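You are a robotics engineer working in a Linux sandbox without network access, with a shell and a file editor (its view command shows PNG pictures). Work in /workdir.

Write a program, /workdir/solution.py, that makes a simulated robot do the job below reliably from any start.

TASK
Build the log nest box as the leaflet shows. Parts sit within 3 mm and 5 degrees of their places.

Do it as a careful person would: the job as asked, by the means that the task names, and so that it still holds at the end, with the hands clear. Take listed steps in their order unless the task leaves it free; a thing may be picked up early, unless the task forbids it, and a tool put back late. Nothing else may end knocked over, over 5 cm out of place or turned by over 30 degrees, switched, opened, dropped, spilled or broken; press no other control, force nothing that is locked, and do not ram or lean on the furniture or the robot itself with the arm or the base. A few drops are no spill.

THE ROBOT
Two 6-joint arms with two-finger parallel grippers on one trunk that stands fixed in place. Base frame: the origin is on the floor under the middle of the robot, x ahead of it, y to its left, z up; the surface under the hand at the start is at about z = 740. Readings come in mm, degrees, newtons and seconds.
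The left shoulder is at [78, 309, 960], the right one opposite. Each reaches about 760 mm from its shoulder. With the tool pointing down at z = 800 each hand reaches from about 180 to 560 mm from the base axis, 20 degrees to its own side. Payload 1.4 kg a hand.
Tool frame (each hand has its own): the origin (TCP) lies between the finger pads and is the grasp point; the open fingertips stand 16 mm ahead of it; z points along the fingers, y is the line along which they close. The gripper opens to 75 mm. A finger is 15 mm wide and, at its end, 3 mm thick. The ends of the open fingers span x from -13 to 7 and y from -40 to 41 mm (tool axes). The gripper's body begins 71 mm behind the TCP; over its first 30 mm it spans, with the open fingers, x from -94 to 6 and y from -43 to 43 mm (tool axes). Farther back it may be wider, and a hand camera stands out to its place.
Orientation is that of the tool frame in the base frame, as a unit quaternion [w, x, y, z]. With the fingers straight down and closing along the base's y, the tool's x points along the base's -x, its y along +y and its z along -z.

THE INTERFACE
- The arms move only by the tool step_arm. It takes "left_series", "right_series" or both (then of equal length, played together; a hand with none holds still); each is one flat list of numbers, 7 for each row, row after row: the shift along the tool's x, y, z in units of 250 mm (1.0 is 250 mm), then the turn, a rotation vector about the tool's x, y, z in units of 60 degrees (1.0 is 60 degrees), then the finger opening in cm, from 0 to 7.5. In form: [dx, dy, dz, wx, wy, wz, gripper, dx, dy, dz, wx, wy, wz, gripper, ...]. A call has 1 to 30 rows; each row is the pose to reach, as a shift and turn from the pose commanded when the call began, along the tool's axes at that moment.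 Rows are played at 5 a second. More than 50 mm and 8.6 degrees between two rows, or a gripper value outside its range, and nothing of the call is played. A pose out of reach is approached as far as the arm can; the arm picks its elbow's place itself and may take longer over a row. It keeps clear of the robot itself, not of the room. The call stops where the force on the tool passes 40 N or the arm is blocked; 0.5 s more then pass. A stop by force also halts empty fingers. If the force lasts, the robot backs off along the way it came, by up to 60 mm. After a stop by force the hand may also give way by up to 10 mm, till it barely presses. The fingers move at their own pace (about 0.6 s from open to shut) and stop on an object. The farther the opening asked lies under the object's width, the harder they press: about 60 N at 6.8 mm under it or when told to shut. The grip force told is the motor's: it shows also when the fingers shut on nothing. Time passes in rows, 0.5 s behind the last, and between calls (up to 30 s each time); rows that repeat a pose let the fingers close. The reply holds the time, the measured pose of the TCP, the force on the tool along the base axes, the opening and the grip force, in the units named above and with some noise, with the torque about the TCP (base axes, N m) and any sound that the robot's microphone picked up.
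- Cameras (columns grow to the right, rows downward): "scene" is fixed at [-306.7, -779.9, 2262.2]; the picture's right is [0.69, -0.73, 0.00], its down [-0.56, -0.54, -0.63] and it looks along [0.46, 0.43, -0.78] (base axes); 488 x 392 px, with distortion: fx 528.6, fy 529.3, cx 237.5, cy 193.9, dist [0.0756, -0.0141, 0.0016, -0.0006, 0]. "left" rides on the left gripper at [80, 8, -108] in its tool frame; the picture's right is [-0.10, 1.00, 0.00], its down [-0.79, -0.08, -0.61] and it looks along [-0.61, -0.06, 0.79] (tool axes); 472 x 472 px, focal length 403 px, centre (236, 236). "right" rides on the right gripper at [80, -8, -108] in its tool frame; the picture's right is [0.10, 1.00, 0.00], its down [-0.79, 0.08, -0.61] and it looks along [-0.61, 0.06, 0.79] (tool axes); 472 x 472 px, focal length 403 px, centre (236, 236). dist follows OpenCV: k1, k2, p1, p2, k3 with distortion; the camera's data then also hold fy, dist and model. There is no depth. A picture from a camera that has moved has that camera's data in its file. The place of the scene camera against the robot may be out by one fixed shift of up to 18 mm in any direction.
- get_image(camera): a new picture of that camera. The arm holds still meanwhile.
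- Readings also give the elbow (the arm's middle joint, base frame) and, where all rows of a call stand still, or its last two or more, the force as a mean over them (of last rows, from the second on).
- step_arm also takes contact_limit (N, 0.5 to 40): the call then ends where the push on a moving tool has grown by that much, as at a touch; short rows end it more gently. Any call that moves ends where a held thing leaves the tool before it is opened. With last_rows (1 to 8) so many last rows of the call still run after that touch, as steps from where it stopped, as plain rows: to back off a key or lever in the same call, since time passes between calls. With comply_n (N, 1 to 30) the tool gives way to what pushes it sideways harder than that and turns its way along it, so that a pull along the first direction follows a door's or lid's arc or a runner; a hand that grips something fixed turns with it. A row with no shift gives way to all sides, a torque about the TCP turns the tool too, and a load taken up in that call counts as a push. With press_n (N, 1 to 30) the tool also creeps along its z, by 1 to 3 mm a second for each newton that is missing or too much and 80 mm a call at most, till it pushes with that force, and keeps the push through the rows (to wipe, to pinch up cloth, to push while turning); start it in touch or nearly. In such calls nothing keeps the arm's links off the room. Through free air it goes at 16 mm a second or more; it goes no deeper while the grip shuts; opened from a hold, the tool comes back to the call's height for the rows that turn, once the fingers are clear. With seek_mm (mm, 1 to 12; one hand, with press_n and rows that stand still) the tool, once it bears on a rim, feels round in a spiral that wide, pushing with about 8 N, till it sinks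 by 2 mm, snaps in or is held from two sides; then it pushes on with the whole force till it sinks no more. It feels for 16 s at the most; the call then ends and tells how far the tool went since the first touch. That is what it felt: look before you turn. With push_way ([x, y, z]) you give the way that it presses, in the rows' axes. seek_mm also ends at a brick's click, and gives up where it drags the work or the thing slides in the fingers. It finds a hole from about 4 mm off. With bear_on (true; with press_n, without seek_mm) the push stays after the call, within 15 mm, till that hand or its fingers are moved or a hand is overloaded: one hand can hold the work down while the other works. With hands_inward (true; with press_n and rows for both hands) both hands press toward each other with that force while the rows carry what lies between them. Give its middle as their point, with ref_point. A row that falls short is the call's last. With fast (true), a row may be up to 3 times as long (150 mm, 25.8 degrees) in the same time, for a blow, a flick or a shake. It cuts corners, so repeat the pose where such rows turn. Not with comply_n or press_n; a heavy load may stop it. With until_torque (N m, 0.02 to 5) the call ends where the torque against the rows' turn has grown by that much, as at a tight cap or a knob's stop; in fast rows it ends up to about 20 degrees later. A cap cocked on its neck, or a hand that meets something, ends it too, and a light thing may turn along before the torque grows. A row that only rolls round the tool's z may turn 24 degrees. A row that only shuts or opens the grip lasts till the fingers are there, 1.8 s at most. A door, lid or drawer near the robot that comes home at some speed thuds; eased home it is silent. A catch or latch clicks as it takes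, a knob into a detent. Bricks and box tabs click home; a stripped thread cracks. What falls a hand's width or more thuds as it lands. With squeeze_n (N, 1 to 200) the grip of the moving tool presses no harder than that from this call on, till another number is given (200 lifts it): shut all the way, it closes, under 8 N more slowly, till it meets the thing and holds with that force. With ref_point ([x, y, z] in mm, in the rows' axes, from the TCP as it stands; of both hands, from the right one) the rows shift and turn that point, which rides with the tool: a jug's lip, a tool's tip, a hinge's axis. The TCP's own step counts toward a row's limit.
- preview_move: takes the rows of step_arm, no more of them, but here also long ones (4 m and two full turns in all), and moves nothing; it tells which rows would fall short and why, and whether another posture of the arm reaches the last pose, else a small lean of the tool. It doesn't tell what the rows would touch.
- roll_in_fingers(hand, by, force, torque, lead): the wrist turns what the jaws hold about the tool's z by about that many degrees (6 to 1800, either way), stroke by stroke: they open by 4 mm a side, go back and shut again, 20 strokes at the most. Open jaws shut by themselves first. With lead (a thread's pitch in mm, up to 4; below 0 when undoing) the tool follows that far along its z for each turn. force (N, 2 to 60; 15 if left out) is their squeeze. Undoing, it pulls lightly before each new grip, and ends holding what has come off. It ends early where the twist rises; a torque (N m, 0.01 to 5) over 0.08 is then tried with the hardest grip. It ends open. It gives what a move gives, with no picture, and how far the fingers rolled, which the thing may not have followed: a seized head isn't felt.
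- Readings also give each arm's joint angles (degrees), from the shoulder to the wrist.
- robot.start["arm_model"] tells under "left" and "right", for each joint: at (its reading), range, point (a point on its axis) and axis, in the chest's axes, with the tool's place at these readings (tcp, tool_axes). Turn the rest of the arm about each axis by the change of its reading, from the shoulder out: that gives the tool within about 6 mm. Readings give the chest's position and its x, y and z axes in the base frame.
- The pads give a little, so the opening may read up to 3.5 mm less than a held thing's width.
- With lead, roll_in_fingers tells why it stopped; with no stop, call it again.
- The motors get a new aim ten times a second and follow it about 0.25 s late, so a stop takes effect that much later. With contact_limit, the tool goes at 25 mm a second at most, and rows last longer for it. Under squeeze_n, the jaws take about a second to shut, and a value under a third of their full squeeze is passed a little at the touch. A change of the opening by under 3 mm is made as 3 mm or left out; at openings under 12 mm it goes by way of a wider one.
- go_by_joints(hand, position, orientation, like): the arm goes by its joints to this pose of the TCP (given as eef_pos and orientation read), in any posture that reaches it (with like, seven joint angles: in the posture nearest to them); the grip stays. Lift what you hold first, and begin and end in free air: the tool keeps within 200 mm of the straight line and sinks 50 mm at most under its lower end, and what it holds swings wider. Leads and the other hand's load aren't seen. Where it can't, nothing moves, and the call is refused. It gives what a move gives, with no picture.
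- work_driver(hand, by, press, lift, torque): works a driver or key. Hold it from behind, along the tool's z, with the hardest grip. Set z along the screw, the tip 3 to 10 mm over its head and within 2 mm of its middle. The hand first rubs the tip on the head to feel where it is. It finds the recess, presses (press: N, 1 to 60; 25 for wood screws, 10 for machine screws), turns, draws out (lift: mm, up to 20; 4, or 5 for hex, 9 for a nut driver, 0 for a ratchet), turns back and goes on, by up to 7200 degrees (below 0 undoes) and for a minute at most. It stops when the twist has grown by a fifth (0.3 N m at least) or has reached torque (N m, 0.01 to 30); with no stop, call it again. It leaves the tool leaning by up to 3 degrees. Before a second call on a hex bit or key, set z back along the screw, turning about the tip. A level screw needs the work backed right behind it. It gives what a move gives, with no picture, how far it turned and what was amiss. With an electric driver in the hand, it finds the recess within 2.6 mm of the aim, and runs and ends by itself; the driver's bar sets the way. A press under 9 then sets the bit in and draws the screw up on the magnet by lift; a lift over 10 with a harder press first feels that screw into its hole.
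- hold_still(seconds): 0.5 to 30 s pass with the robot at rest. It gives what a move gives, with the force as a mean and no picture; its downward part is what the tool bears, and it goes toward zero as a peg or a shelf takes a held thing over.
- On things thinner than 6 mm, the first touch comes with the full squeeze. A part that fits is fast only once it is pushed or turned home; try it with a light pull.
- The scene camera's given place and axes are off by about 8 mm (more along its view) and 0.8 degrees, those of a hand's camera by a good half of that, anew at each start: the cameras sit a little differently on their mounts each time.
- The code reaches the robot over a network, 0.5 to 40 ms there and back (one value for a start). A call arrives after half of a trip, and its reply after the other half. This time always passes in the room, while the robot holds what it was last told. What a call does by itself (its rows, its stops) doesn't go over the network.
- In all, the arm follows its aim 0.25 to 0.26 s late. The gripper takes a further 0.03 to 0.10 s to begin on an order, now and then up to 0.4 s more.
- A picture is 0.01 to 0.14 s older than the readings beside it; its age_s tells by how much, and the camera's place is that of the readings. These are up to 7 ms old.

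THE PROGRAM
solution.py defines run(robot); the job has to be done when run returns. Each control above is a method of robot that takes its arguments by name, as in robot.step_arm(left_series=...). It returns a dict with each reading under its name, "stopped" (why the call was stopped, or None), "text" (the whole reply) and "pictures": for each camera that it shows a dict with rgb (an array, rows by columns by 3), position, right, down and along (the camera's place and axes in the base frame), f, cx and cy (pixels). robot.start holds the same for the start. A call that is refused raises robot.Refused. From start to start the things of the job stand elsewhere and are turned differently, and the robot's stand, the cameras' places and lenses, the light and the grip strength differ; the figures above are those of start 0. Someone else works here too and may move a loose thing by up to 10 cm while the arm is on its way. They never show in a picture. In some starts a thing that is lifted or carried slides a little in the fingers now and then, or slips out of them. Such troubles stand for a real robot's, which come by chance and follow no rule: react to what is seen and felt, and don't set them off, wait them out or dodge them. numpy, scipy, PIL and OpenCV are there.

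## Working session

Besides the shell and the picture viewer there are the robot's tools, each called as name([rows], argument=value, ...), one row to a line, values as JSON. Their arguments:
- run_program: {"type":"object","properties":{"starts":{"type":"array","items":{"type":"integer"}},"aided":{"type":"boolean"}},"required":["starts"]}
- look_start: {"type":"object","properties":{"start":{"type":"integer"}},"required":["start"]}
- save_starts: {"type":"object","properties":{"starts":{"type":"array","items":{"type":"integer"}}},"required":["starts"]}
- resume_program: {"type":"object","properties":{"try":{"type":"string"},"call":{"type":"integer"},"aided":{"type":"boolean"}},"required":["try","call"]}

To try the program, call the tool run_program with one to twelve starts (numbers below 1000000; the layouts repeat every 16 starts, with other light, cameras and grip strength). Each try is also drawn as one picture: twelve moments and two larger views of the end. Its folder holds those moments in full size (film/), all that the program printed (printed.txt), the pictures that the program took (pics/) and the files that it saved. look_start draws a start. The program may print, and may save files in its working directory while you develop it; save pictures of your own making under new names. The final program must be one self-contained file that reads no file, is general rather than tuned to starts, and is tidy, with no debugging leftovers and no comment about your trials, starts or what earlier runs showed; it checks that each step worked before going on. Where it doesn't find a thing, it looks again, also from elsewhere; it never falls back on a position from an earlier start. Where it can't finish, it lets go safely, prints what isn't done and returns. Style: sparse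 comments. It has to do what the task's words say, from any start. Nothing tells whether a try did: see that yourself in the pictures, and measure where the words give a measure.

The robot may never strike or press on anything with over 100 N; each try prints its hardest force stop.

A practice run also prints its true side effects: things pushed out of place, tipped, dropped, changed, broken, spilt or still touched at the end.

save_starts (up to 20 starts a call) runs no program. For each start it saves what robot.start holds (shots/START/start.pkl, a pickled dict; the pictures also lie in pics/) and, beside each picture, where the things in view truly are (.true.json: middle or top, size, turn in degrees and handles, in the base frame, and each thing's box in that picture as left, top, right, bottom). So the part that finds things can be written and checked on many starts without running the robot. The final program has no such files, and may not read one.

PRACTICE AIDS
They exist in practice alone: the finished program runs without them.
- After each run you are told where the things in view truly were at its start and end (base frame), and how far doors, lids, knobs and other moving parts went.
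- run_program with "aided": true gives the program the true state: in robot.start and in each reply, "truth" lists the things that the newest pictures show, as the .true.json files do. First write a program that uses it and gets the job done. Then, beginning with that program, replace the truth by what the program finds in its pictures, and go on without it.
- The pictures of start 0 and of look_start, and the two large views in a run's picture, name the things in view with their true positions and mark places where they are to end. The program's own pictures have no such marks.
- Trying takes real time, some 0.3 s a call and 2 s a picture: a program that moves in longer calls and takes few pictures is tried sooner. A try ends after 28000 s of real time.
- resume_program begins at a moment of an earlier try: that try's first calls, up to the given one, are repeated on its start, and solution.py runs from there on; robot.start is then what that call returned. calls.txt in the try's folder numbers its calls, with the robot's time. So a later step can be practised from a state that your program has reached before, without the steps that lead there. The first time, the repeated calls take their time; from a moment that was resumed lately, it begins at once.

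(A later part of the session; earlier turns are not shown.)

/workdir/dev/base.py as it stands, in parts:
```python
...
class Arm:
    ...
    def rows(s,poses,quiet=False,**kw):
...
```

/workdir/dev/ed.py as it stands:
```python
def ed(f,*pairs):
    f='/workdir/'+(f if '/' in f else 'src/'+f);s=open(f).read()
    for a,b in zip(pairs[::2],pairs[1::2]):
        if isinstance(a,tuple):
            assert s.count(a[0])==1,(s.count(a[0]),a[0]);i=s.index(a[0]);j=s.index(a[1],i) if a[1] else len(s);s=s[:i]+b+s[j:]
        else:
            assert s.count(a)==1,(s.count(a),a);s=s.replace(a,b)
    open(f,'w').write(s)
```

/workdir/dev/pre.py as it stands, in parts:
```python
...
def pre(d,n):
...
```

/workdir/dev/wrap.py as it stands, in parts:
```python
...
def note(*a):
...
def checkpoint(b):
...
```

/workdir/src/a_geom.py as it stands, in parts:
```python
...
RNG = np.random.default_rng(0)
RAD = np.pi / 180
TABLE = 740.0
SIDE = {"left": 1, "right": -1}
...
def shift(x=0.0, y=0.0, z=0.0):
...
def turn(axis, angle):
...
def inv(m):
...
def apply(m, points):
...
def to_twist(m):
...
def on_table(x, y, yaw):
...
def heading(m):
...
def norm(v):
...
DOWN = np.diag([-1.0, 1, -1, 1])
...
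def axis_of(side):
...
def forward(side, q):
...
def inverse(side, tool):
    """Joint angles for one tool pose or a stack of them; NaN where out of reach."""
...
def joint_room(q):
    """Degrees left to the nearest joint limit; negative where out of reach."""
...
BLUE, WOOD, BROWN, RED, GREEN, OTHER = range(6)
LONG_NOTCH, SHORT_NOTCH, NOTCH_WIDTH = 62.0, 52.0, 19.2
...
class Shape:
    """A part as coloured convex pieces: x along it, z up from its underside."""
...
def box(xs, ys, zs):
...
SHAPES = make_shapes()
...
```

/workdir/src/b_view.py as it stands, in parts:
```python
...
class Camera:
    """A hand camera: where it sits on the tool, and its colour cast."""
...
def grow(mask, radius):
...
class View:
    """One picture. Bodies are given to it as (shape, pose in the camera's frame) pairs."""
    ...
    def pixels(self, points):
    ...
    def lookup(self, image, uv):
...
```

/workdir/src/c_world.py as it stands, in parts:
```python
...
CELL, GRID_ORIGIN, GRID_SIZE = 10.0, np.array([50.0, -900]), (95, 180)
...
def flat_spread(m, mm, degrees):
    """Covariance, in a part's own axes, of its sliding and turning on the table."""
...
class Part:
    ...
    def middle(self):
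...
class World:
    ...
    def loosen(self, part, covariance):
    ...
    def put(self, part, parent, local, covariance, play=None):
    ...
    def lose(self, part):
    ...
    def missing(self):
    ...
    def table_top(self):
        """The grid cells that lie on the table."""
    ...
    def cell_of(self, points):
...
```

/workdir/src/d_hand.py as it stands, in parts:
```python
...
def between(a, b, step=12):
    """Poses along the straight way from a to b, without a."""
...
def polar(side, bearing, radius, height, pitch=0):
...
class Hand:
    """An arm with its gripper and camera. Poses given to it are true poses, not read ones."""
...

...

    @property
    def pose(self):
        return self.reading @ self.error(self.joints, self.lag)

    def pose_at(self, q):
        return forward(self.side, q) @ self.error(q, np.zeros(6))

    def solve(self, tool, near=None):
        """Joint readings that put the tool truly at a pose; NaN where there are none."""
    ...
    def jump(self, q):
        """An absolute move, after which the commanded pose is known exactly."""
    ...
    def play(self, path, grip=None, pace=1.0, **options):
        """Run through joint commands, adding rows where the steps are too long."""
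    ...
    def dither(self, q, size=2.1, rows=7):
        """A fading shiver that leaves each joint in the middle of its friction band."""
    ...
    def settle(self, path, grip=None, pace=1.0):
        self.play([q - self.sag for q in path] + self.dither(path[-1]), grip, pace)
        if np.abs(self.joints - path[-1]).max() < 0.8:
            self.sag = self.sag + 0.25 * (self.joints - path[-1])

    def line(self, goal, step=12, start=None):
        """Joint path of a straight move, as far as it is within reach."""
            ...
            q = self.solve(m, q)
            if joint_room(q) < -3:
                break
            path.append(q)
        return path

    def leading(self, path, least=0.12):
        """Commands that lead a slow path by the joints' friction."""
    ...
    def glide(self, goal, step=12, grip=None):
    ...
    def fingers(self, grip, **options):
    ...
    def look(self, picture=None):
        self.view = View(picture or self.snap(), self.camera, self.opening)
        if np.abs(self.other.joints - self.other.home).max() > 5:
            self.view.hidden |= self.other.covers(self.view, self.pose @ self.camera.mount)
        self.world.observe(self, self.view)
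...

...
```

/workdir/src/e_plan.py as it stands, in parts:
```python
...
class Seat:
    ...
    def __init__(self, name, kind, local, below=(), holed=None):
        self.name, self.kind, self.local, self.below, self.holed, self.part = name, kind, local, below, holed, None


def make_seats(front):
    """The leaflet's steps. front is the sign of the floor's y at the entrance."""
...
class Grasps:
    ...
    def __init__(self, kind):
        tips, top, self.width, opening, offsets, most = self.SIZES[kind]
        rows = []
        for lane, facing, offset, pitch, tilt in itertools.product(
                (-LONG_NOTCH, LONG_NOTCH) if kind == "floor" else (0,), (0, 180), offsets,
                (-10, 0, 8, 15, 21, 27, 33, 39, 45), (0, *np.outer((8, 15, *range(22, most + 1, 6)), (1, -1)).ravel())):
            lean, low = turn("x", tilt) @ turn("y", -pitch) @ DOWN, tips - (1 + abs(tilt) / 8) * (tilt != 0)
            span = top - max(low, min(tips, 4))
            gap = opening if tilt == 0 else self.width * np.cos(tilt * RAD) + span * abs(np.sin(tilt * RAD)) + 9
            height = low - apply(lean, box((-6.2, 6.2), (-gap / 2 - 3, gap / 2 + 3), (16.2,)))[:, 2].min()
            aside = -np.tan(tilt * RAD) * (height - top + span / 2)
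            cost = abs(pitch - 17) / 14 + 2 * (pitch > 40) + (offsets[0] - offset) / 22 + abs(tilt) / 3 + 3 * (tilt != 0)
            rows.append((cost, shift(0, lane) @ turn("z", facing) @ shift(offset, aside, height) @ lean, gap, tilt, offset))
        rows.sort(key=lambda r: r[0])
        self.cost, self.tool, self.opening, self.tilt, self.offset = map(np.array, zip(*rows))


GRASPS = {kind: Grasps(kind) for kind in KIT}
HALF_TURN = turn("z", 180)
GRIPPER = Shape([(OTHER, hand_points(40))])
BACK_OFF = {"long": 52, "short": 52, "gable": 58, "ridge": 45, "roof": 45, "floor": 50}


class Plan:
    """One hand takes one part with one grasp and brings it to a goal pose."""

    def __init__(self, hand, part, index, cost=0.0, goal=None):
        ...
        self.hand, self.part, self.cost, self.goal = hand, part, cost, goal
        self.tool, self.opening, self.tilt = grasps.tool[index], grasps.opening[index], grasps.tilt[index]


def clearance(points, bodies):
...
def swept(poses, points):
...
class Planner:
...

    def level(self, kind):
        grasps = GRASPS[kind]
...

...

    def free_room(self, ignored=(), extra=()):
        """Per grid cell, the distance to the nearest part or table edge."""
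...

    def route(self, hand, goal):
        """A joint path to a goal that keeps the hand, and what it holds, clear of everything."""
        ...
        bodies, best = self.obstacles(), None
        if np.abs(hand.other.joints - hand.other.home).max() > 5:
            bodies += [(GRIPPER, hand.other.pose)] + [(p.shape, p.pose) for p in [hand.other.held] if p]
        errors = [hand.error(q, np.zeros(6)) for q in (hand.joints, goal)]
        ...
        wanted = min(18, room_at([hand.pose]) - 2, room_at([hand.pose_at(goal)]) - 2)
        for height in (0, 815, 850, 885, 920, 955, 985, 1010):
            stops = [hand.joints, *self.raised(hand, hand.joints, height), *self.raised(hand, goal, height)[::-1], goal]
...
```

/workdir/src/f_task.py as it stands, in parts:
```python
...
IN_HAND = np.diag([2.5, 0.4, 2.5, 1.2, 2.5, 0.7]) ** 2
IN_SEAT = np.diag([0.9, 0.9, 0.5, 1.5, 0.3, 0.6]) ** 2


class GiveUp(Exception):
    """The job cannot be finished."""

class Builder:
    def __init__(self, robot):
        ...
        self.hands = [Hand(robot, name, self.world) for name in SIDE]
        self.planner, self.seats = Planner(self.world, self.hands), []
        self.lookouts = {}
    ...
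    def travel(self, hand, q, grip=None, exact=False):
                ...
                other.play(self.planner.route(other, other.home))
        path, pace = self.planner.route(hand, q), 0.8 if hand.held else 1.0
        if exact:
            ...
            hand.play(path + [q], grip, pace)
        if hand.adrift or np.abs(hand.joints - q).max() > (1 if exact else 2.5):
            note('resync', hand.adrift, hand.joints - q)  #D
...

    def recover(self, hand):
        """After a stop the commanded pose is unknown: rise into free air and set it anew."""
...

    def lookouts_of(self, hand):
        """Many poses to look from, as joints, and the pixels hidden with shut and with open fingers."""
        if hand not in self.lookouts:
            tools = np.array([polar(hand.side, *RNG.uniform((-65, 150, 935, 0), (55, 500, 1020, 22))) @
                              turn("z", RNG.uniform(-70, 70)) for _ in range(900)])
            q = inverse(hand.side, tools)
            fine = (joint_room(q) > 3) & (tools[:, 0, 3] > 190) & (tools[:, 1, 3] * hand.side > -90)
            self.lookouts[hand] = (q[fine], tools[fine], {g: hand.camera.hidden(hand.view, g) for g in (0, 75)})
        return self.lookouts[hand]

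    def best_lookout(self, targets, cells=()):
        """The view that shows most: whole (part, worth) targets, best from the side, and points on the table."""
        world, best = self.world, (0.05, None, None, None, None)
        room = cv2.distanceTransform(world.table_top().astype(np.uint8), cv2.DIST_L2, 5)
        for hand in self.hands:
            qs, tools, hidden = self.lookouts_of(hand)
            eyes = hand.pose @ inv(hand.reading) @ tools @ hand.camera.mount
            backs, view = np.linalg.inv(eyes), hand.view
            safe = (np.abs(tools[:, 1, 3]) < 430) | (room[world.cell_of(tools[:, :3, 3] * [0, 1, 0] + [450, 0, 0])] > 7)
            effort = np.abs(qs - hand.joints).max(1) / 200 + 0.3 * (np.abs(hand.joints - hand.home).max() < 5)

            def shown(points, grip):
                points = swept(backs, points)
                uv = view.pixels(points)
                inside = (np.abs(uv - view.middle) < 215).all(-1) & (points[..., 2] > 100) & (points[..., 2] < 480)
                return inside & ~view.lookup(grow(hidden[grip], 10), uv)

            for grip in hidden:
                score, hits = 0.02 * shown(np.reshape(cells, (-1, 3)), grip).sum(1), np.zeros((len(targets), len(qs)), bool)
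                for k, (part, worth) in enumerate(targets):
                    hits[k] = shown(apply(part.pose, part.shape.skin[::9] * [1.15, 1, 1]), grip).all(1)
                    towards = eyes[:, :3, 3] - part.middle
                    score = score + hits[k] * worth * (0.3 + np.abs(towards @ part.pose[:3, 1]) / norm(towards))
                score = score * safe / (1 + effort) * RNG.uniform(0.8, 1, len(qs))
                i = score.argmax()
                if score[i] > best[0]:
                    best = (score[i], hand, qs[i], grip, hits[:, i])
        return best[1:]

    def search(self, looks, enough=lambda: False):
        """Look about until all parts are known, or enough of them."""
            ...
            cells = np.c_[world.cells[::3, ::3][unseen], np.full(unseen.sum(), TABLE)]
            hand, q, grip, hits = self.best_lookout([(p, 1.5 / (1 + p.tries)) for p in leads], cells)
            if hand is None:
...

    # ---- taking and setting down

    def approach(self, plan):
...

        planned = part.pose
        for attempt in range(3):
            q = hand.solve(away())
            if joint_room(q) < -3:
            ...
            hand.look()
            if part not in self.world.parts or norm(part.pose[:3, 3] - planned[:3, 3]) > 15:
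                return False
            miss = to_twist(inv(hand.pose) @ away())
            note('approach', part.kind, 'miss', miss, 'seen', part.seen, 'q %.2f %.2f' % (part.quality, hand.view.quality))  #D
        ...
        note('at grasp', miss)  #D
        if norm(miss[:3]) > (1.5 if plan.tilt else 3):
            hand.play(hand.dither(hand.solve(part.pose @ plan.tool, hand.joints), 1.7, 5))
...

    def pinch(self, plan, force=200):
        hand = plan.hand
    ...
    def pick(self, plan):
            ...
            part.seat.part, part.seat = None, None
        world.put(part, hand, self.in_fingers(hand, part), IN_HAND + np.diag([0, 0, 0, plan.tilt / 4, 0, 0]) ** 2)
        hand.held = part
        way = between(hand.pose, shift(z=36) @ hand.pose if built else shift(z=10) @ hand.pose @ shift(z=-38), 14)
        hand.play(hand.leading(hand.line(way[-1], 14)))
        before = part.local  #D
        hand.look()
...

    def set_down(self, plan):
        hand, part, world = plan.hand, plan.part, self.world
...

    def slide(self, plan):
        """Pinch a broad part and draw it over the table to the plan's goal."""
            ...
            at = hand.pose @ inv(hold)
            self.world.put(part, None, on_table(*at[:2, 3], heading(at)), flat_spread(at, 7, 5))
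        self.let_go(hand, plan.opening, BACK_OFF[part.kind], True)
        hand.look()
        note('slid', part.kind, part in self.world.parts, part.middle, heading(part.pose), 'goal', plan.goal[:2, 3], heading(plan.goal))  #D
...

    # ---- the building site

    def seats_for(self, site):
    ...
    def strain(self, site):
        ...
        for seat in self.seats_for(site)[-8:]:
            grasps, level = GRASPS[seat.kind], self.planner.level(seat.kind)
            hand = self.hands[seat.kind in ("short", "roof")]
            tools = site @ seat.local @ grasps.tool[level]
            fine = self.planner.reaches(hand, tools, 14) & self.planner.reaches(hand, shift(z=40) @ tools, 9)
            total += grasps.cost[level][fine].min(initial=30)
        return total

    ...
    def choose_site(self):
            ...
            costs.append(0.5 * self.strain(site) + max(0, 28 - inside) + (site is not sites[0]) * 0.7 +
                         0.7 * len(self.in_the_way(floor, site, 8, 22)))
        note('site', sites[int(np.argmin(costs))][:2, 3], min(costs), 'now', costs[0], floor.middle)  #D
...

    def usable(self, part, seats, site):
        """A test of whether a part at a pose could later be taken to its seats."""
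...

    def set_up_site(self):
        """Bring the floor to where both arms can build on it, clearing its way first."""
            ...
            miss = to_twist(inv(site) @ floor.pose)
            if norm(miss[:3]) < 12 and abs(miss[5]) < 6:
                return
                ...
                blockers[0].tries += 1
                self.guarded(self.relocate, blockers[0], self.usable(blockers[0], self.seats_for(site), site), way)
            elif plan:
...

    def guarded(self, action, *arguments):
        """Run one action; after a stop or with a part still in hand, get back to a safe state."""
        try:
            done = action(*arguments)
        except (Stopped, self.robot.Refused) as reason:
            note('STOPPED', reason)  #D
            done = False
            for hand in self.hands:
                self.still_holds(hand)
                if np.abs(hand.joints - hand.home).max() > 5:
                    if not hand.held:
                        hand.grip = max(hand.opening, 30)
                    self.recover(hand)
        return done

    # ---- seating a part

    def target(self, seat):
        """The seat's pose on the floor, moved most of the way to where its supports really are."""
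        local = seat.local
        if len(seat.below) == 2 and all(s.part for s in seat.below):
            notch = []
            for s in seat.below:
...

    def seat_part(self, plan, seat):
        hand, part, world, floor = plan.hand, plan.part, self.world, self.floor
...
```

```bash
cd /workdir && python3 - <<'E'
import sys;sys.path.insert(0,'dev')
from ed import ed
ed('d_hand.py',
"""        if np.abs(self.joints - path[-1]).max() < 0.8:
            self.sag = self.sag + 0.25 * (self.joints - path[-1])
""","""        miss = self.joints - path[-1]
        if np.abs(miss).max() < 2 and not self.adrift:
            self.sag = self.sag + miss - 0.75 * np.clip(miss, -0.3, 0.3)
""",
"        if np.abs(self.other.joints - self.other.home).max() > 5:\n","        if not self.other.parked:\n",
"""    def pose_at(self, q):""","""    @property
    def parked(self):
        return np.abs(self.joints - self.home).max() < 5

    def pose_at(self, q):""")
ed('e_plan.py',
"        if np.abs(hand.other.joints - hand.other.home).max() > 5:\n","        if not hand.other.parked:\n",
"(0, 815, 850, 885, 920, 955, 985, 1010)","(0, 815, 850, 885, 920, 955, 985, 1010, 1040, 1070)",
("        rows = []\n        for lane","GRASPS = {"),
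'''        rows = []

        def tool(pitch, tilt):
            lean, low = turn("x", tilt) @ turn("y", -pitch) @ DOWN, tips - (1 + abs(tilt) / 8) * (tilt != 0)
            span = top - max(low, min(tips, 4))
            gap = opening if tilt == 0 else self.width * np.cos(tilt * RAD) + span * abs(np.sin(tilt * RAD)) + 9
            height = low - apply(lean, box((-6.2, 6.2), (-gap / 2 - 3, gap / 2 + 3), (16.2,)))[:, 2].min()
            return shift(0, -np.tan(tilt * RAD) * (height - top + span / 2), height) @ lean, gap

        for pitch, tilt in itertools.product((-10, 0, 8, 15, 21, 27, 33, 39, 45),
                                             (0, *np.outer((8, 15, *range(22, most + 1, 6)), (1, -1)).ravel())):
            (leaning, gap), level = tool(pitch, tilt), tool(pitch, 0)[0]
            for lane, facing, offset in itertools.product((-LONG_NOTCH, LONG_NOTCH) if kind == "floor" else (0,), (0, 180), offsets):
                cost = abs(pitch - 17) / 14 + 2 * (pitch > 40) + (offsets[0] - offset) / 22 + abs(tilt) / 3 + 3 * (tilt != 0)
                place, lifts = shift(0, lane) @ turn("z", facing) @ shift(offset), kind != "roof" or (offset > -20 and tilt == 0)
                rows.append((cost, place @ leaning, place @ level, gap, tilt, lifts))
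                if tilt == 0 and kind in ("long", "short", "ridge"):
                    rows.append((cost + 3, place @ level, place @ level, self.width + 8, 0, lifts))
        rows.sort(key=lambda r: r[0])
        self.cost, self.tool, self.carrying, self.opening, self.tilt, self.lifts = map(np.array, zip(*rows))
        self.level = self.lifts & (self.tilt == 0)


''',
"""        self.tool, self.opening, self.tilt = grasps.tool[index], grasps.opening[index], grasps.tilt[index]
""","""        self.tool, self.opening, self.tilt = grasps.tool[index], grasps.opening[index], grasps.tilt[index]
        self.carrying = grasps.carrying[index]
""",
("    def level(self, kind):","    def free_room("),
'''    def can_seat(self, hand, kind, tool, bodies, room):
        return self.can_work(hand, tool, shift(z=HOVER[kind]) @ tool, GRASPS[kind].width + 12, bodies, room)

    def seating_grasps(self, hand, kind, goal, bodies, room):
        """The grasps with which a hand can put a part at a goal pose, either way round."""
        grasps = GRASPS[kind]
        fine = np.zeros(len(grasps.cost), bool)
        for end in (goal, goal @ HALF_TURN):
            for i in np.flatnonzero(grasps.level & self.reaches(hand, end @ grasps.tool, room) & (grasps.cost < 4))[:16]:
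                fine[i] |= self.can_seat(hand, kind, end @ grasps.tool[i], bodies, room)
        return fine

    def transfer(self, part, goal, bodies):
        """The cheapest plan that brings a part straight to a goal pose, or to that pose turned half round."""
        best, grasps = None, GRASPS[part.kind]
        for hand, end in itertools.product(self.hands, (goal, goal @ HALF_TURN)):
            allowed = grasps.level & self.reaches(hand, end @ grasps.tool, 6)
            for plan in self.takes(hand, part, allowed=allowed) if allowed.any() else ():
                if self.can_seat(hand, part.kind, end @ plan.tool, bodies, 6):
                    plan.goal, plan.cost = end, plan.cost + abs(hand.solve(end @ plan.tool)[5]) / 90
                    best = plan if best is None or plan.cost < best.cost else best
                    break
        return best

''',
"GRIPPER = ",'HOVER = {"long": 36, "short": 36, "gable": 36, "ridge": 43, "roof": 40}\nGRIPPER = ',
"""    def route(self, hand, goal):""",'''    def parking(self, part, holds, wish, keep_out):
        """The best (cost, pose) on the table for a part, for each (hand, tool pose in the part's frame) that holds it."""
        (spots, room), bodies = self.spots(part, keep_out), self.obstacles(part)
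        promising = wish.promising(spots) if wish else np.ones(len(spots), bool)
        for hand, tool in holds:
            q, radius = inverse(hand.side, spots @ tool), norm(spots[:, :2, 3] - axis_of(hand.side)[:2])
            cost = (norm(spots[:, :3, 3] - part.middle) / 400 + np.abs(radius - 370) / 150 + 2 * np.exp((21 - room) / 14) +
                    np.abs(q[:, 5]) / 70 + RNG.random(len(q)) * 0.3)
            order = np.flatnonzero((joint_room(q) > 8) & promising & clear_of_trunk(hand.side, spots @ tool))
            order = order[np.argsort(cost[order])][np.unique(np.geomspace(1, len(order), 40).astype(int)) - 1] if len(order) else []
            yield next(((cost[k], spots[k]) for k in order if self.can_work(
                hand, spots[k] @ tool, spots[k] @ tool @ shift(z=-55), GRASPS[part.kind].width + 18, bodies, 5)
                and (wish is None or wish.holds(spots[k]))), None)

    def route(self, hand, goal):''')
open('src/e_plan.py','a').write('''class Wish:
    """That a part should lie where a hand can take it straight to its seat, once the seats before that are filled."""

    def __init__(self, planner, part, seat, seats, site, alone=False):
        built = [(SHAPES["floor"], site)] + [(SHAPES[s.kind], site @ s.local) for s in seats[:seats.index(seat)]]
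        at_seat = [b for b, s in zip(built[1:], seats) if norm(s.local[:2, 3] - seat.local[:2, 3]) > 5]
        loose = [(p.shape, p.pose) for p in planner.world.loose() if p is not part and p.kind != "floor" and not alone]
        self.planner, self.part, self.bodies = planner, part, built + loose
        self.grasps = {hand: planner.seating_grasps(hand, part.kind, site @ seat.local, at_seat, 8) for hand in planner.hands}

    def promising(self, spots):
        fine = np.zeros(len(spots), bool)
        for hand, allowed in self.grasps.items():
            for tool in GRASPS[self.part.kind].tool[allowed][:4]:
                fine |= joint_room(inverse(hand.side, spots @ tool)) > 10
        return fine

    def holds(self, at):
        return any(next(self.planner.takes(hand, self.part, self.bodies, at, allowed), None) for hand, allowed in self.grasps.items())


''')
ed('f_task.py',
"IN_SEAT = np.diag([0.9, 0.9, 0.5, 1.5, 0.3, 0.6]) ** 2\n","""IN_SEAT = np.diag([0.9, 0.9, 0.5, 1.5, 0.3, 0.6]) ** 2
SLIP = np.diag([5, 0.3, 4, 1, 5, 0.7]) ** 2
TUMBLE = np.diag([4, 4, 6, 6, 3, 2.0]) ** 2
SITE_SURROUND = Shape([(OTHER, box((-125, 125), (-130, 130), (0, 100)))])
""",
("        self.planner, self.seats = Planner","        path, pace = self.planner"),
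'''        self.hands[0].other, self.hands[1].other = self.hands[::-1]
        self.planner, self.seats, self.lookouts, self.eyes = Planner(self.world, self.hands), [], {}, []

    @property
    def floor(self):
        return next((p for p in self.world.parts if p.kind == "floor"), None)

    # ---- getting about

    def travel(self, hand, q, grip=None, exact=False):
        if not hand.other.parked and not hand.other.held:
            self.park(hand.other)
''',
"""        if hand.adrift or np.abs(hand.joints - q).max() > (1 if exact else 2.5):""","""        if hand.adrift or np.abs(hand.joints - q).max() > (1.6 if exact else 3):""",
"    def recover(self, hand):",'''    def park(self, hand):
        hand.play(self.planner.route(hand, hand.home))
        if hand.adrift or not hand.parked:
            hand.jump(hand.home)

    def recover(self, hand):''',
("    def lookouts_of(self","    def search(self"),
'''    def lookouts_of(self, hand):
        """Many poses to look from, as joints and as poses, and the pixels hidden with shut and with open fingers."""
        if hand not in self.lookouts:
            tools = np.array([polar(hand.side, *RNG.uniform((-65, 150, 935), (55, 520, 1030))) @
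                              turn("z", RNG.uniform(-100, 100)) @ turn("y", RNG.uniform(-5, 35)) for _ in range(2000)])
            q = inverse(hand.side, tools)
            fine = (joint_room(q) > 3) & (tools[:, 0, 3] > 190) & (tools[:, 1, 3] * hand.side > -90) & clear_of_trunk(hand.side, tools)
            self.lookouts[hand] = (q[fine], tools[fine], {g: grow(hand.camera.hidden(hand.view, g), 10) for g in (0, 75)})
        return self.lookouts[hand]

    def safe_lookouts(self, hand, tools):
        """Not beyond the table's sides, nor near the box or a busy hand."""
        world, corners = self.world, swept(tools, GRIPPER.corners)
        room = cv2.distanceTransform(world.table_top().astype(np.uint8), cv2.DIST_L2, 5)
        widest = (corners[..., 1] * hand.side).max(1) * hand.side
        safe = (np.abs(widest) < 530) | (room[world.cell_of(np.c_[np.full(len(widest), 450), widest])] > 1)
        for part in world.parts:
            top = apply(part.pose, part.shape.corners)[:, 2].max()
            safe &= ((norm(corners[..., :2] - part.middle[:2]) > 170) | (corners[..., 2] > top + 35)).all(1)
        if hand.other.held:
            inmost = (apply(hand.other.pose, GRIPPER.corners)[:, 1] * hand.side).max()
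            safe &= (corners[..., 1] * hand.side).min(1) > inmost + 55
        return safe

    def look_at(self, targets, cells=(), hands=None):
        """Take the view that shows most of some (part, worth) targets, best from the side, and of points on the table.

        Gives the hand that looked, if any, and which targets were wholly in view.
        """
        best = (0.03, None, None, None, None)
        for hand in hands or self.hands:
            qs, tools, hidden = self.lookouts_of(hand)
            tools = hand.pose @ inv(hand.reading) @ tools
            eyes, view = tools @ hand.camera.mount, hand.view
            backs, ease = np.linalg.inv(eyes), self.safe_lookouts(hand, tools) * RNG.uniform(0.85, 1, len(qs))
            ease /= 1 + np.abs(qs - hand.joints).max(1) / 200 + 0.3 * hand.parked
            for eye in self.eyes[-4:]:
                ease *= np.clip(norm(eyes[:, :3, 3] - eye) / 120, 0.3, 1)

            def shown(points, grip):
                points = swept(backs, points)
                uv = view.pixels(points)
                inside = (np.abs(uv - view.middle) < 215).all(-1) & (points[..., 2] > 100) & (points[..., 2] < 480)
                return inside & ~view.lookup(hidden[grip], uv)

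            for grip in hidden:
                score, shares = 0.02 * shown(np.reshape(cells, (-1, 3)), grip).sum(1), np.zeros((len(targets), len(qs)))
                for k, (part, worth) in enumerate(targets):
                    shares[k] = shown(apply(part.pose, part.shape.skin[::9] * [1.15, 1, 1]), grip).mean(1)
                    towards = eyes[:, :3, 3] - part.middle
                    side_on = np.abs(towards @ part.pose[:3, 1]) / norm(towards)
                    score = score + shares[k] ** 8 * worth * (0.3 + side_on) * np.minimum(330 / norm(towards), 1.2)
                i = (score * ease).argmax()
                if score[i] * ease[i] > best[0]:
                    best = (score[i] * ease[i], hand, qs[i], grip, shares[:, i] > 0.9)
        _, hand, q, grip, hits = best
        if hand:
            self.travel(hand, q, grip)
            hand.look()
            self.eyes.append(hand.view.eye[:3, 3])
        return hand, hits

''',
("            hand, q, grip, hits = self.best_lookout(","    # ---- taking and setting down"),
'''            note('search', world.missing(), len(leads), 'leads', len(cells), 'cells')  #D
            tried = [p.tries for p in leads]
            hand, hits = self.look_at([(p, 1.5 / (1 + p.tries)) for p in leads], cells)
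            if hand is None:
                world.searched[:], world.leads, world.upset = 0, [], True
                continue
            for lead, tries in itertools.compress(zip(leads, tried), hits):
                for p in world.leads:
                    p.tries = tries + 1 if norm(p.middle - lead.middle) < 30 else p.tries

    def is_holed(self, gable):
        for _ in range(4):
            if gable.hole[1] < 0.6 and gable.hole[0] < 0.1 and gable in self.world.loose():
                self.look_at([(gable, 1)])
        note('hole', gable.middle, gable.hole)  #D
        return gable.hole[0] > 0.15 * gable.hole[1]

''',
"""            if joint_room(q) < -3:
                return False
            self.travel(hand, q, plan.opening, exact=True)
""","""            if joint_room(q) < -3:
                return False
            self.travel(hand, q, plan.opening, exact=True)
""",
"""        planned = part.pose
        for attempt in range(3):""","""        planned = part.pose
        part.shunned.append((hand, plan.tool))
        for attempt in range(3):""",
"""            if part not in self.world.parts or norm(part.pose[:3, 3] - planned[:3, 3]) > 15:
                return False""","""            if part not in self.world.parts or norm(part.pose[:3, 3] - planned[:3, 3]) > 15:
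                part.shunned = []
                return False""",
("        if norm(miss[:3]) > (1.5 if plan.tilt","    def pinch("),
'''        if norm(miss[:3]) > (1.5 if plan.tilt else 3) and not hand.adrift:
            hand.play(hand.dither(hand.solve(part.pose @ plan.tool, hand.joints), 1.7, 5))
            miss = to_twist(inv(hand.pose) @ part.pose @ plan.tool)
            note('at grasp', miss)  #D
        if norm(miss[:3]) > (10 if plan.tilt else 7):
            hand.glide(away())
            return False
        return True

''',
"IN_HAND + np.diag([0, 0, 0, plan.tilt / 4, 0, 0]) ** 2)\n","IN_HAND + np.diag([0, 0, 0, plan.tilt / 4, 0, 0]) ** 2, SLIP)\n        part.shunned, part.handy = [], False\n",
"""        way = between(hand.pose, shift(z=36) @ hand.pose if built else shift(z=10) @ hand.pose @ shift(z=-38), 14)
        hand.play(hand.leading(hand.line(way[-1], 14)))
""","""        hand.glide(shift(z=HOVER[part.kind]) @ hand.pose if built else shift(z=10) @ hand.pose @ shift(z=-38), 14)
""",
("    def set_down(self, plan):","    def slide(self"),
'''    def set_down(self, hand, wish=None, keep_out=()):
        """Put the held part on a free place of the table, if possible as wished."""
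        part, world = hand.held, self.world
        for wish, keep_out in ((wish, keep_out), (None, keep_out), (None, ())):
            place = next(self.planner.parking(part, [(hand, inv(part.local))], wish, keep_out))
            if place:
                break
        if not place or not self.carry(hand, shift(z=30) @ place[1]):
            return False
        hand.glide(shift(z=-1.5) @ place[1] @ inv(part.local), 7)
        at = part.pose
        world.put(part, None, on_table(*at[:2, 3], heading(at)), flat_spread(at, 3, 2))
        self.let_go(hand, GRASPS[part.kind].width + 18, BACK_OFF[part.kind], True)
        hand.look()
        note('set down', part.kind, part in world.parts, part.middle, 'q %.2f' % part.quality, 'wish', wish is not None)  #D
        part.tries = 0
        return part in world.parts

    def relocate(self, part, wish, keep_out):
        """Move a part to a free place on the table, with the hand that can best meet the wish."""
        lifts = GRASPS[part.kind].lifts
        plans = [p for hand in self.hands for p in itertools.islice(self.planner.takes(hand, part, allowed=lifts), 0, 9, 3)]
        options = []
        for aim in (wish, None) if plans else ():
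            places = self.planner.parking(part, [(p.hand, p.carrying) for p in plans], aim, keep_out)
            options = options or [(plan.cost + place[0], k) for k, (plan, place) in enumerate(zip(plans, places)) if place]
        note('relocate', part.kind, part.middle, options and (plans[min(options)[1]].hand.name, plans[min(options)[1]].tilt, round(min(options)[0], 1)))  #D
        if not options:
            return None
        plan = plans[min(options)[1]]
        return self.pick(plan) and self.set_down(plan.hand, wish, keep_out)

''',
"""            self.world.put(part, None, on_table(*at[:2, 3], heading(at)), flat_spread(at, 7, 5))
""","""            self.world.put(part, None, on_table(*at[:2, 3], heading(at)), flat_spread(at, 7, 5))
            part.shunned = []
""",
"    # ---- the building site\n",'''    def draw_near(self, part):
        """Slide a broad part that is too far off to be lifted toward the nearer arm."""
        inward = min(((axis_of(side) - part.middle) * [1, 1, 0] for side in SIDE.values()), key=norm)
        edge = cv2.distanceTransform(self.world.table_top().astype(np.uint8), cv2.DIST_L2, 5) * CELL
        for distance, swerve in itertools.product((190, 140, 90, 45), (0, 20, -20, 45, -45)):
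            goal = shift(*apply(turn("z", swerve), inward) * distance / norm(inward)) @ part.pose
            if (norm(inward) - distance > 370 and not self.in_the_way(part, goal, 12, 40) and
                    edge[self.world.cell_of(apply(goal, part.shape.corners))].min() > 25):
                plan = self.slide_plan(part, goal)
                if plan:
                    return self.slide(plan)

    # ---- the building site
''',
"""            grasps, level = GRASPS[seat.kind], self.planner.level(seat.kind)
            hand = self.hands[seat.kind in ("short", "roof")]
            tools = site @ seat.local @ grasps.tool[level]
            fine = self.planner.reaches(hand, tools, 14) & self.planner.reaches(hand, shift(z=40) @ tools, 9)
            total += grasps.cost[level][fine].min(initial=30)
""","""            grasps, hand = GRASPS[seat.kind], self.hands[seat.kind in ("short", "roof")]
            tools = site @ seat.local @ grasps.tool[grasps.level]
            for room in (14, 28):
                fine = self.planner.reaches(hand, tools, room) & self.planner.reaches(hand, shift(z=45) @ tools, room - 4)
                total += grasps.cost[grasps.level][fine].min(initial=30 if room < 20 else 2)
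""",
"""                         0.7 * len(self.in_the_way(floor, site, 8, 22)))""","""                         sum(0.5 + 6 * (p.kind == "roof") for p in self.in_the_way(floor, site, 8, 22)) +
                         sum(p.kind == "roof" for p in self.in_the_way(floor, site, 0, 60)))""",
("    def usable(self","    def set_up_site"),
'''    def wish_for(self, part, site, seat=None, alone=False):
        seats = self.seats or self.seats_for(site)
        seat = seat or [s for s in seats if s.kind == part.kind][-2:][part.kind == "gable" and part.hole[0] > 0.15 * part.hole[1]]
        return Wish(self.planner, part, seat, seats, site, alone)

''',
"self.guarded(self.relocate, blockers[0], self.usable(blockers[0], self.seats_for(site), site), way)","self.guarded(self.relocate, blockers[0], self.wish_for(blockers[0], site), way)",
"            if norm(miss[:3]) < 12 and abs(miss[5]) < 6:","            if norm(miss[:3]) < 15 and abs(miss[5]) < 6:",
("    def guarded(self","    # ---- seating a part"),
'''    def guarded(self, action, *arguments):
        """Run one action; after a stop, get back to a safe state."""
        try:
            return action(*arguments)
        except (Stopped, self.robot.Refused) as reason:
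            note('STOPPED', reason)  #D
            for hand in self.hands:
                if not self.still_holds(hand):
                    hand.grip = max(hand.opening, 30)
                if hand.adrift:
                    self.recover(hand)
            return False

    def empty_hands(self):
        for hand in self.hands:
            for _ in range(3):
                if hand.held:
                    self.guarded(self.set_down, hand, None, [(SITE_SURROUND, p.pose) for p in [self.floor] if p])
            if hand.held:
                raise GiveUp("a part could not be set down")

''',
("    def seat_part(self",""),
'''    def off_seat(self, part, seat):
        """The part's offset from its seat as a share of what is allowed."""
        goal = self.floor.pose @ seat.local
        goal = goal if goal[:3, 0] @ part.pose[:3, 0] > 0 else goal @ HALF_TURN
        roll = np.arctan2(*(inv(goal) @ part.pose)[2, 1:3]) / RAD
        note('sits?', seat.name, self.misfit(part, goal).ravel(), 'roll %.1f q %.2f' % (roll, part.quality), part.seen)  #D
        return max((np.abs(self.misfit(part, goal)) / [2.2 if part.kind == "roof" else 2.8, 2.8, 3.2]).max(), abs(roll) / 5)

    def descend(self, hand, joints_for, top, wiggle):
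        """Lower the held part; the wrist circles meanwhile, so that the notches find each other."""
        heights = np.r_[top - 3, top - 6, np.linspace(top - 8.5, 2.5, top - 4 if wiggle else 5), 1, -1, -3, -3]
        path = np.array(hand.leading([joints_for(h - 4 * (h < 0 and not wiggle)) for h in heights], 0.02))
        radius = np.r_[0, 0, np.linspace(wiggle / 2, wiggle, len(heights) - 6), np.array([0.45, 0.2, 0, 0]) * wiggle]
        phase = np.arange(len(heights)) * 72 * RAD
        path[:, 3:5] += np.c_[np.cos(phase) / 240, np.sin(phase) / 166] * radius[:, None] / RAD
        hand.play(path)

    def seat_part(self, plan, seat):
        hand, part, world, floor = plan.hand, plan.part, self.world, self.floor
        flip = np.eye(4) if plan.goal[:3, 0] @ self.target(seat)[:3, 0] > 0 else HALF_TURN
        roof, top, watcher = part.kind == "roof", HOVER[part.kind] - 17, None

        def goal():
            return self.target(seat) @ flip

        def joints_for(height):
            return hand.solve(shift(z=height) @ goal() @ inv(part.local), hand.joints)

        def misfit_seen():
            for camera in filter(None, (hand, watcher)):
                camera.look()
            return self.misfit(part, goal())

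        def report(tag):  #D
            note(tag, self.misfit(part, goal()).ravel(), 'roll %.1f' % to_twist(inv(goal()) @ part.pose)[3], 'q %.2f/%.2f' % (hand.view.quality, part.quality), part.seen, watcher and 'W %.2f' % watcher.view.quality)  #D

        if not self.carry(hand, shift(z=HOVER[part.kind]) @ goal()):
            return False
        report('hover')  #D
        for attempt in range(5):
            if not watcher and (roof or attempt >= 2):
                watcher = self.look_at([(part, 1), (self.seats[7].part or floor, 0.5)], hands=[hand.other])[0]
            for _ in range(4):
                if joint_room(joints_for(top)) < -3:
                    return False
                hand.settle([joints_for(top)])
                miss = misfit_seen() - [0, 0, top]
                if not self.still_holds(hand):
                    return False
                report('above')  #D
                if (np.abs(miss) < [2 if roof else 2.5, 2.5, 5]).all():
                    break
            self.descend(hand, joints_for, top, 0 if roof else 4.5 + attempt / 2)
            report('felt')  #D
            world.loosen(floor, flat_spread(floor.local, 0.8, 0.4))
            world.loosen(part, np.diag([0.2, 0.05, 0.2, 0.1, 0.3, 0.1]) ** 2)
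            miss = misfit_seen()
            report('down')  #D
            home = miss[:, 2].max() < 3 and np.abs(miss[:, 0]).max() < (1.6 if roof else 4)
            if home or attempt == 4 or not self.still_holds(hand):
                break
            hand.glide(shift(z=top) @ goal() @ inv(part.local), 7)
        if not hand.held:
            return False
        if home and not roof:
            world.put(part, floor, inv(floor.pose) @ goal(), IN_SEAT, TUMBLE)
        else:
            world.put(part, floor, inv(floor.pose) @ part.pose, TUMBLE / 9, TUMBLE)
        seat.part, part.seat = part, seat
        self.let_go(hand, GRASPS[part.kind].width + 13, 50)
        world.loosen(floor, flat_spread(floor.local, 1, 0.5))
        misfit_seen()
        report('released')  #D
        return self.confirm(seat, doubt=not home)

    def confirm(self, seat, doubt):
        """Make sure that a part sits in its seat, in doubt from more sides; else strike it off."""
        part, world = seat.part, self.world
        part.play = TUMBLE
        for looks in range(4):
            clear = part.seen > 30 and part.quality > 0.5
            if not doubt and clear and self.off_seat(part, seat) < (0.8 if looks == 0 else 1):
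                part.play = None
                return True
            if looks == 3 or (looks == 2 and clear):
                break
            doubt = False
            world.loosen(part, IN_SEAT)
            self.look_at([(part, 1)])
        note('! not seated', seat.name, clear)  #D
        seat.part, part.seat = None, None
        if part.quality < 0.35:
            world.lose(part)
        return False

    def candidates(self, seat):
        parts = [p for p in self.world.loose(seat.kind) if seat.holed is None or self.is_holed(p) == seat.holed]
        return [p for p in parts if p in self.world.parts]

    def above(self, seat, part=None):
        """What a hand must keep clear of at a seat: not the parts right under its fingers."""
        under = [s.part for s in self.seats if s.part and norm(s.local[:2, 3] - seat.local[:2, 3]) < 5]
        return self.planner.obstacles(part, self.floor, *under)

    def work_on(self, seat):
        """One step toward filling a seat: seat a part, or move one so that it can be done."""
        world, planner, site = self.world, self.planner, self.floor.pose
        surround, goal = [(SITE_SURROUND, site)], self.target(seat)
        parts = sorted((p for p in world.parts if p.parent is self.floor and not p.seat), key=lambda p: -p.middle[2])
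        if len(parts) > 1 or parts and (parts[0].kind != seat.kind or seat.attempts % 3 == 0):
            return self.relocate(parts[0], self.wish_for(parts[0], site), surround)
        if not parts:
            self.search(45, lambda: self.candidates(seat))
            parts = self.candidates(seat)
        if not parts:
            raise GiveUp(f"no part was found for the {seat.name}")
        parts.sort(key=lambda p: norm(p.middle - site[:3, 3]) + 70 * p.tries)
        plans = [planner.transfer(p, goal, self.above(seat, p)) for p in parts]
        if plans[0] is None and any(plans) and norm(parts[0].middle - site[:3, 3]) < 250 and parts[0].tries < 2:
            if self.relocate(parts[0], self.wish_for(parts[0], site, seat), surround) is not None:
                return
        if any(plans):
            plan = min(filter(None, plans), key=lambda p: p.cost + norm(p.part.middle - site[:3, 3]) / 70 + p.part.tries)
            note('---', seat.name, 'plans', sum(map(bool, plans)), (plan.hand.name, plan.part.middle, round(plan.cost, 1)))  #D
            return self.pick(plan) and self.seat_part(plan, seat)
        note('---', seat.name, 'plans 0')  #D
        wanted = sorted(parts, key=lambda p: p.middle[0] + 50 * p.tries)
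        if any(planner.seating_grasps(hand, seat.kind, goal, self.above(seat, parts[0]), 6).any() for hand in self.hands):
            for part in wanted:
                if self.relocate(part, self.wish_for(part, site, seat), surround) is not None:
                    return
            if seat.kind == "roof":
                wanted[0].shunned = wanted[0].shunned[-2:]
                return self.draw_near(wanted[0])
            spot = wanted[0].middle
        else:
            spot = goal[:3, 3]
        for part in sorted(world.loose(), key=lambda p: norm(p.middle - spot))[:4]:
            part.shunned = []
            if part is not self.floor and self.relocate(part, None, surround + [(SITE_SURROUND, shift(*spot[:2], TABLE))]) is not None:
                return

    def look_ahead(self):
        """Move a late part that the walls would shut off, while it can still be reached."""
        site = self.floor.pose
        for part in self.world.loose("ridge") + self.world.loose("gable"):
            if not part.handy and part.tries < 3 and norm(part.middle - site[:3, 3]) < 330 and part in self.world.parts:
                if not self.wish_for(part, site, alone=True).holds(part.pose):
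                    if self.relocate(part, self.wish_for(part, site), [(SITE_SURROUND, site)]) is None:
                        continue
                part.handy = part.tries == 0

    def build(self):
        self.prepare()
        checkpoint(self)  #D
        self.carry_on()

    def carry_on(self):
        if not self.seats:
            self.set_up_site()
            self.seats = self.seats_for(self.floor.pose)
        while seat := next((s for s in self.seats if s.part is None), None):
            checkpoint(self)  #D
            seat.attempts += 1
            if seat.attempts > 12:
                raise GiveUp(f"the {seat.name} could not be seated")
            if seat.attempts == 1:
                self.guarded(self.look_ahead)
            elif seat.attempts % 4 == 0 and not all([self.guarded(self.confirm, s, True) for s in seat.below if s.part]):
                continue
            self.empty_hands()
            self.guarded(self.work_on, seat)
            self.empty_hands()
            if self.seats[-1].part:
                self.guarded(self.confirm, self.seats[-1], True)

    def withdraw(self):
        """Let go of anything held, as low as can be done, and take the hands away."""
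        for hand in self.hands:
            if hand.held and not self.guarded(self.set_down, hand) and hand.held:
                lowest = apply(hand.held.pose, hand.held.shape.corners)[:, 2].min()
                self.guarded(lambda: hand.play(hand.line(shift(z=TABLE - lowest) @ hand.pose), contact_limit=10))
                self.guarded(self.let_go, hand, 60, 50)
        for hand in self.hands:
            for _ in range(2):
                if not hand.parked:
                    self.guarded(self.park, hand)


def run(robot):
    builder = Builder(robot)
    try:
        builder.build()
    except (GiveUp, Stopped, robot.Refused) as reason:
        note('GiveUp:', reason)  #D
        print(f"Stopped: {reason}.")
    finally:
        builder.withdraw()
    left = [seat.name for seat in builder.seats or make_seats(1) if seat.part is None]
    print("Not done: " + ", ".join(left) + "." if left else "The nest box is built.")
''')
ed('e_plan.py',"self.name, self.kind, self.local, self.below, self.holed, self.part = name, kind, local, below, holed, None","self.name, self.kind, self.local, self.below, self.holed = name, kind, local, below, holed\n        self.part, self.attempts = None, 0")
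E
python3 mk.py && cat > dev/pl.py <<'E'
import sys;sys.path.insert(0,'/workdir/dev')
from pre import *
def builder(d,n):
    h,pic=pre(d,n);b=Builder.__new__(Builder);b.world=h.world;b.seats=[];b.lookouts={};b.eyes=[]
    o=Hand.__new__(Hand);o.__dict__={**h.__dict__,'side':-h.side,'name':'left' if h.side<0 else 'right','held':None,'camera':Camera(-h.side)};o.joints=o.home=inverse(o.side,polar(o.side,22,215,1000));o.reading=forward(o.side,o.joints)
    b.hands=sorted([h,o],key=lambda h:-h.side);h.other=o;o.other=h;b.planner=Planner(b.world,b.hands);h.view=o.view=View(pic,h.camera,30);return b
if __name__=='__main__':
  for d,n in (('runs/010_start7',54),('runs/010_start0',48)):
    b=builder(d,n);t=time.time()
    for x in range(340,480,20): print(x,*['%5.1f'%b.strain(on_table(x,y,90)) for y in range(-60,61,20)])
    s=b.choose_site();print(time.time()-t)
    for p in b.world.loose():
        if p.kind!='floor':
            t=time.time();T=[next(b.planner.takes(h,p,[]),None) for h in b.hands];print(p.kind,p.middle[:2].round(),[x and (round(float(x.cost),1),int(x.tilt)) for x in T],b.wish_for(p,s,alone=True).holds(p.pose),'%.1f'%(time.time()-t))
    print([len(b.lookouts_of(h)[0]) for h in b.hands],[b.safe_lookouts(h,b.lookouts_of(h)[1]).sum() for h in b.hands])
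E
python3 dev/pl.py
```

```text
340  13.4  13.3  12.2  11.9  11.4  11.6  10.0
360  11.9  12.6  11.6  11.6  11.6   9.9  10.1
380  12.6  10.1  10.9  10.9   9.6  10.1   8.9
400  11.7  10.6  11.4  11.3  11.0   8.6  10.3
420  12.9  11.0  10.6  11.6  11.4  11.0  11.3
440  16.1  13.4  12.9  11.6  10.3  11.9  12.7
460  44.6  17.6  16.7  14.2  13.7  13.3  14.9
site [445. -40.] 9.141558441558441 now 101.57142857142857 [ 628.32 -116.85  754.98]
2.9329469203948975
long [401. 144.] [(0.1, 0), (0.3, 0)] True 0.2
long [490. 159.] [(0.1, 0), (9.6, -15)] True 0.2
long [579. 137.] [(1.1, 0), (10.8, -15)] True 0.2
long [639. 139.] [(8.1, 15), (17.2, -34)] False 0.2
long [390. -55.] [(0.1, 0), (0.1, 0)] False 0.3Traceback (most recent call last):
  File "/workdir/dev/pl.py", line 14, in <module>
    t=time.time();T=[next(b.planner.takes(h,p,[]),None) for h in b.hands];print(p.kind,p.middle[:2].round(),[x and (round(float(x.cost),1),int(x.tilt)) for x in T],b.wish_for(p,s,alone=True).holds(p.pose),'%.1f'%(time.time()-t))
                                                                                                                                                                    ~~~~~~~~~~^^^^^^^^^^^^^^^^
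  File "/workdir/src/f_task.py", line 372, in wish_for
    seat = seat or [s for s in seats if s.kind == part.kind][-2:][part.kind == "gable" and part.hole[0] > 0.15 * part.hole[1]]
                   ~~~~~~~~~~~~~~~~~~~~~~~~~~~~~~~~~~~~~~~~~~~~~~^^^^^^^^^^^^^^^^^^^^^^^^^^^^^^^^^^^^^^^^^^^^^^^^^^^^^^^^^^^^^
TypeError: list indices must be integers or slices, not numpy.bool
```

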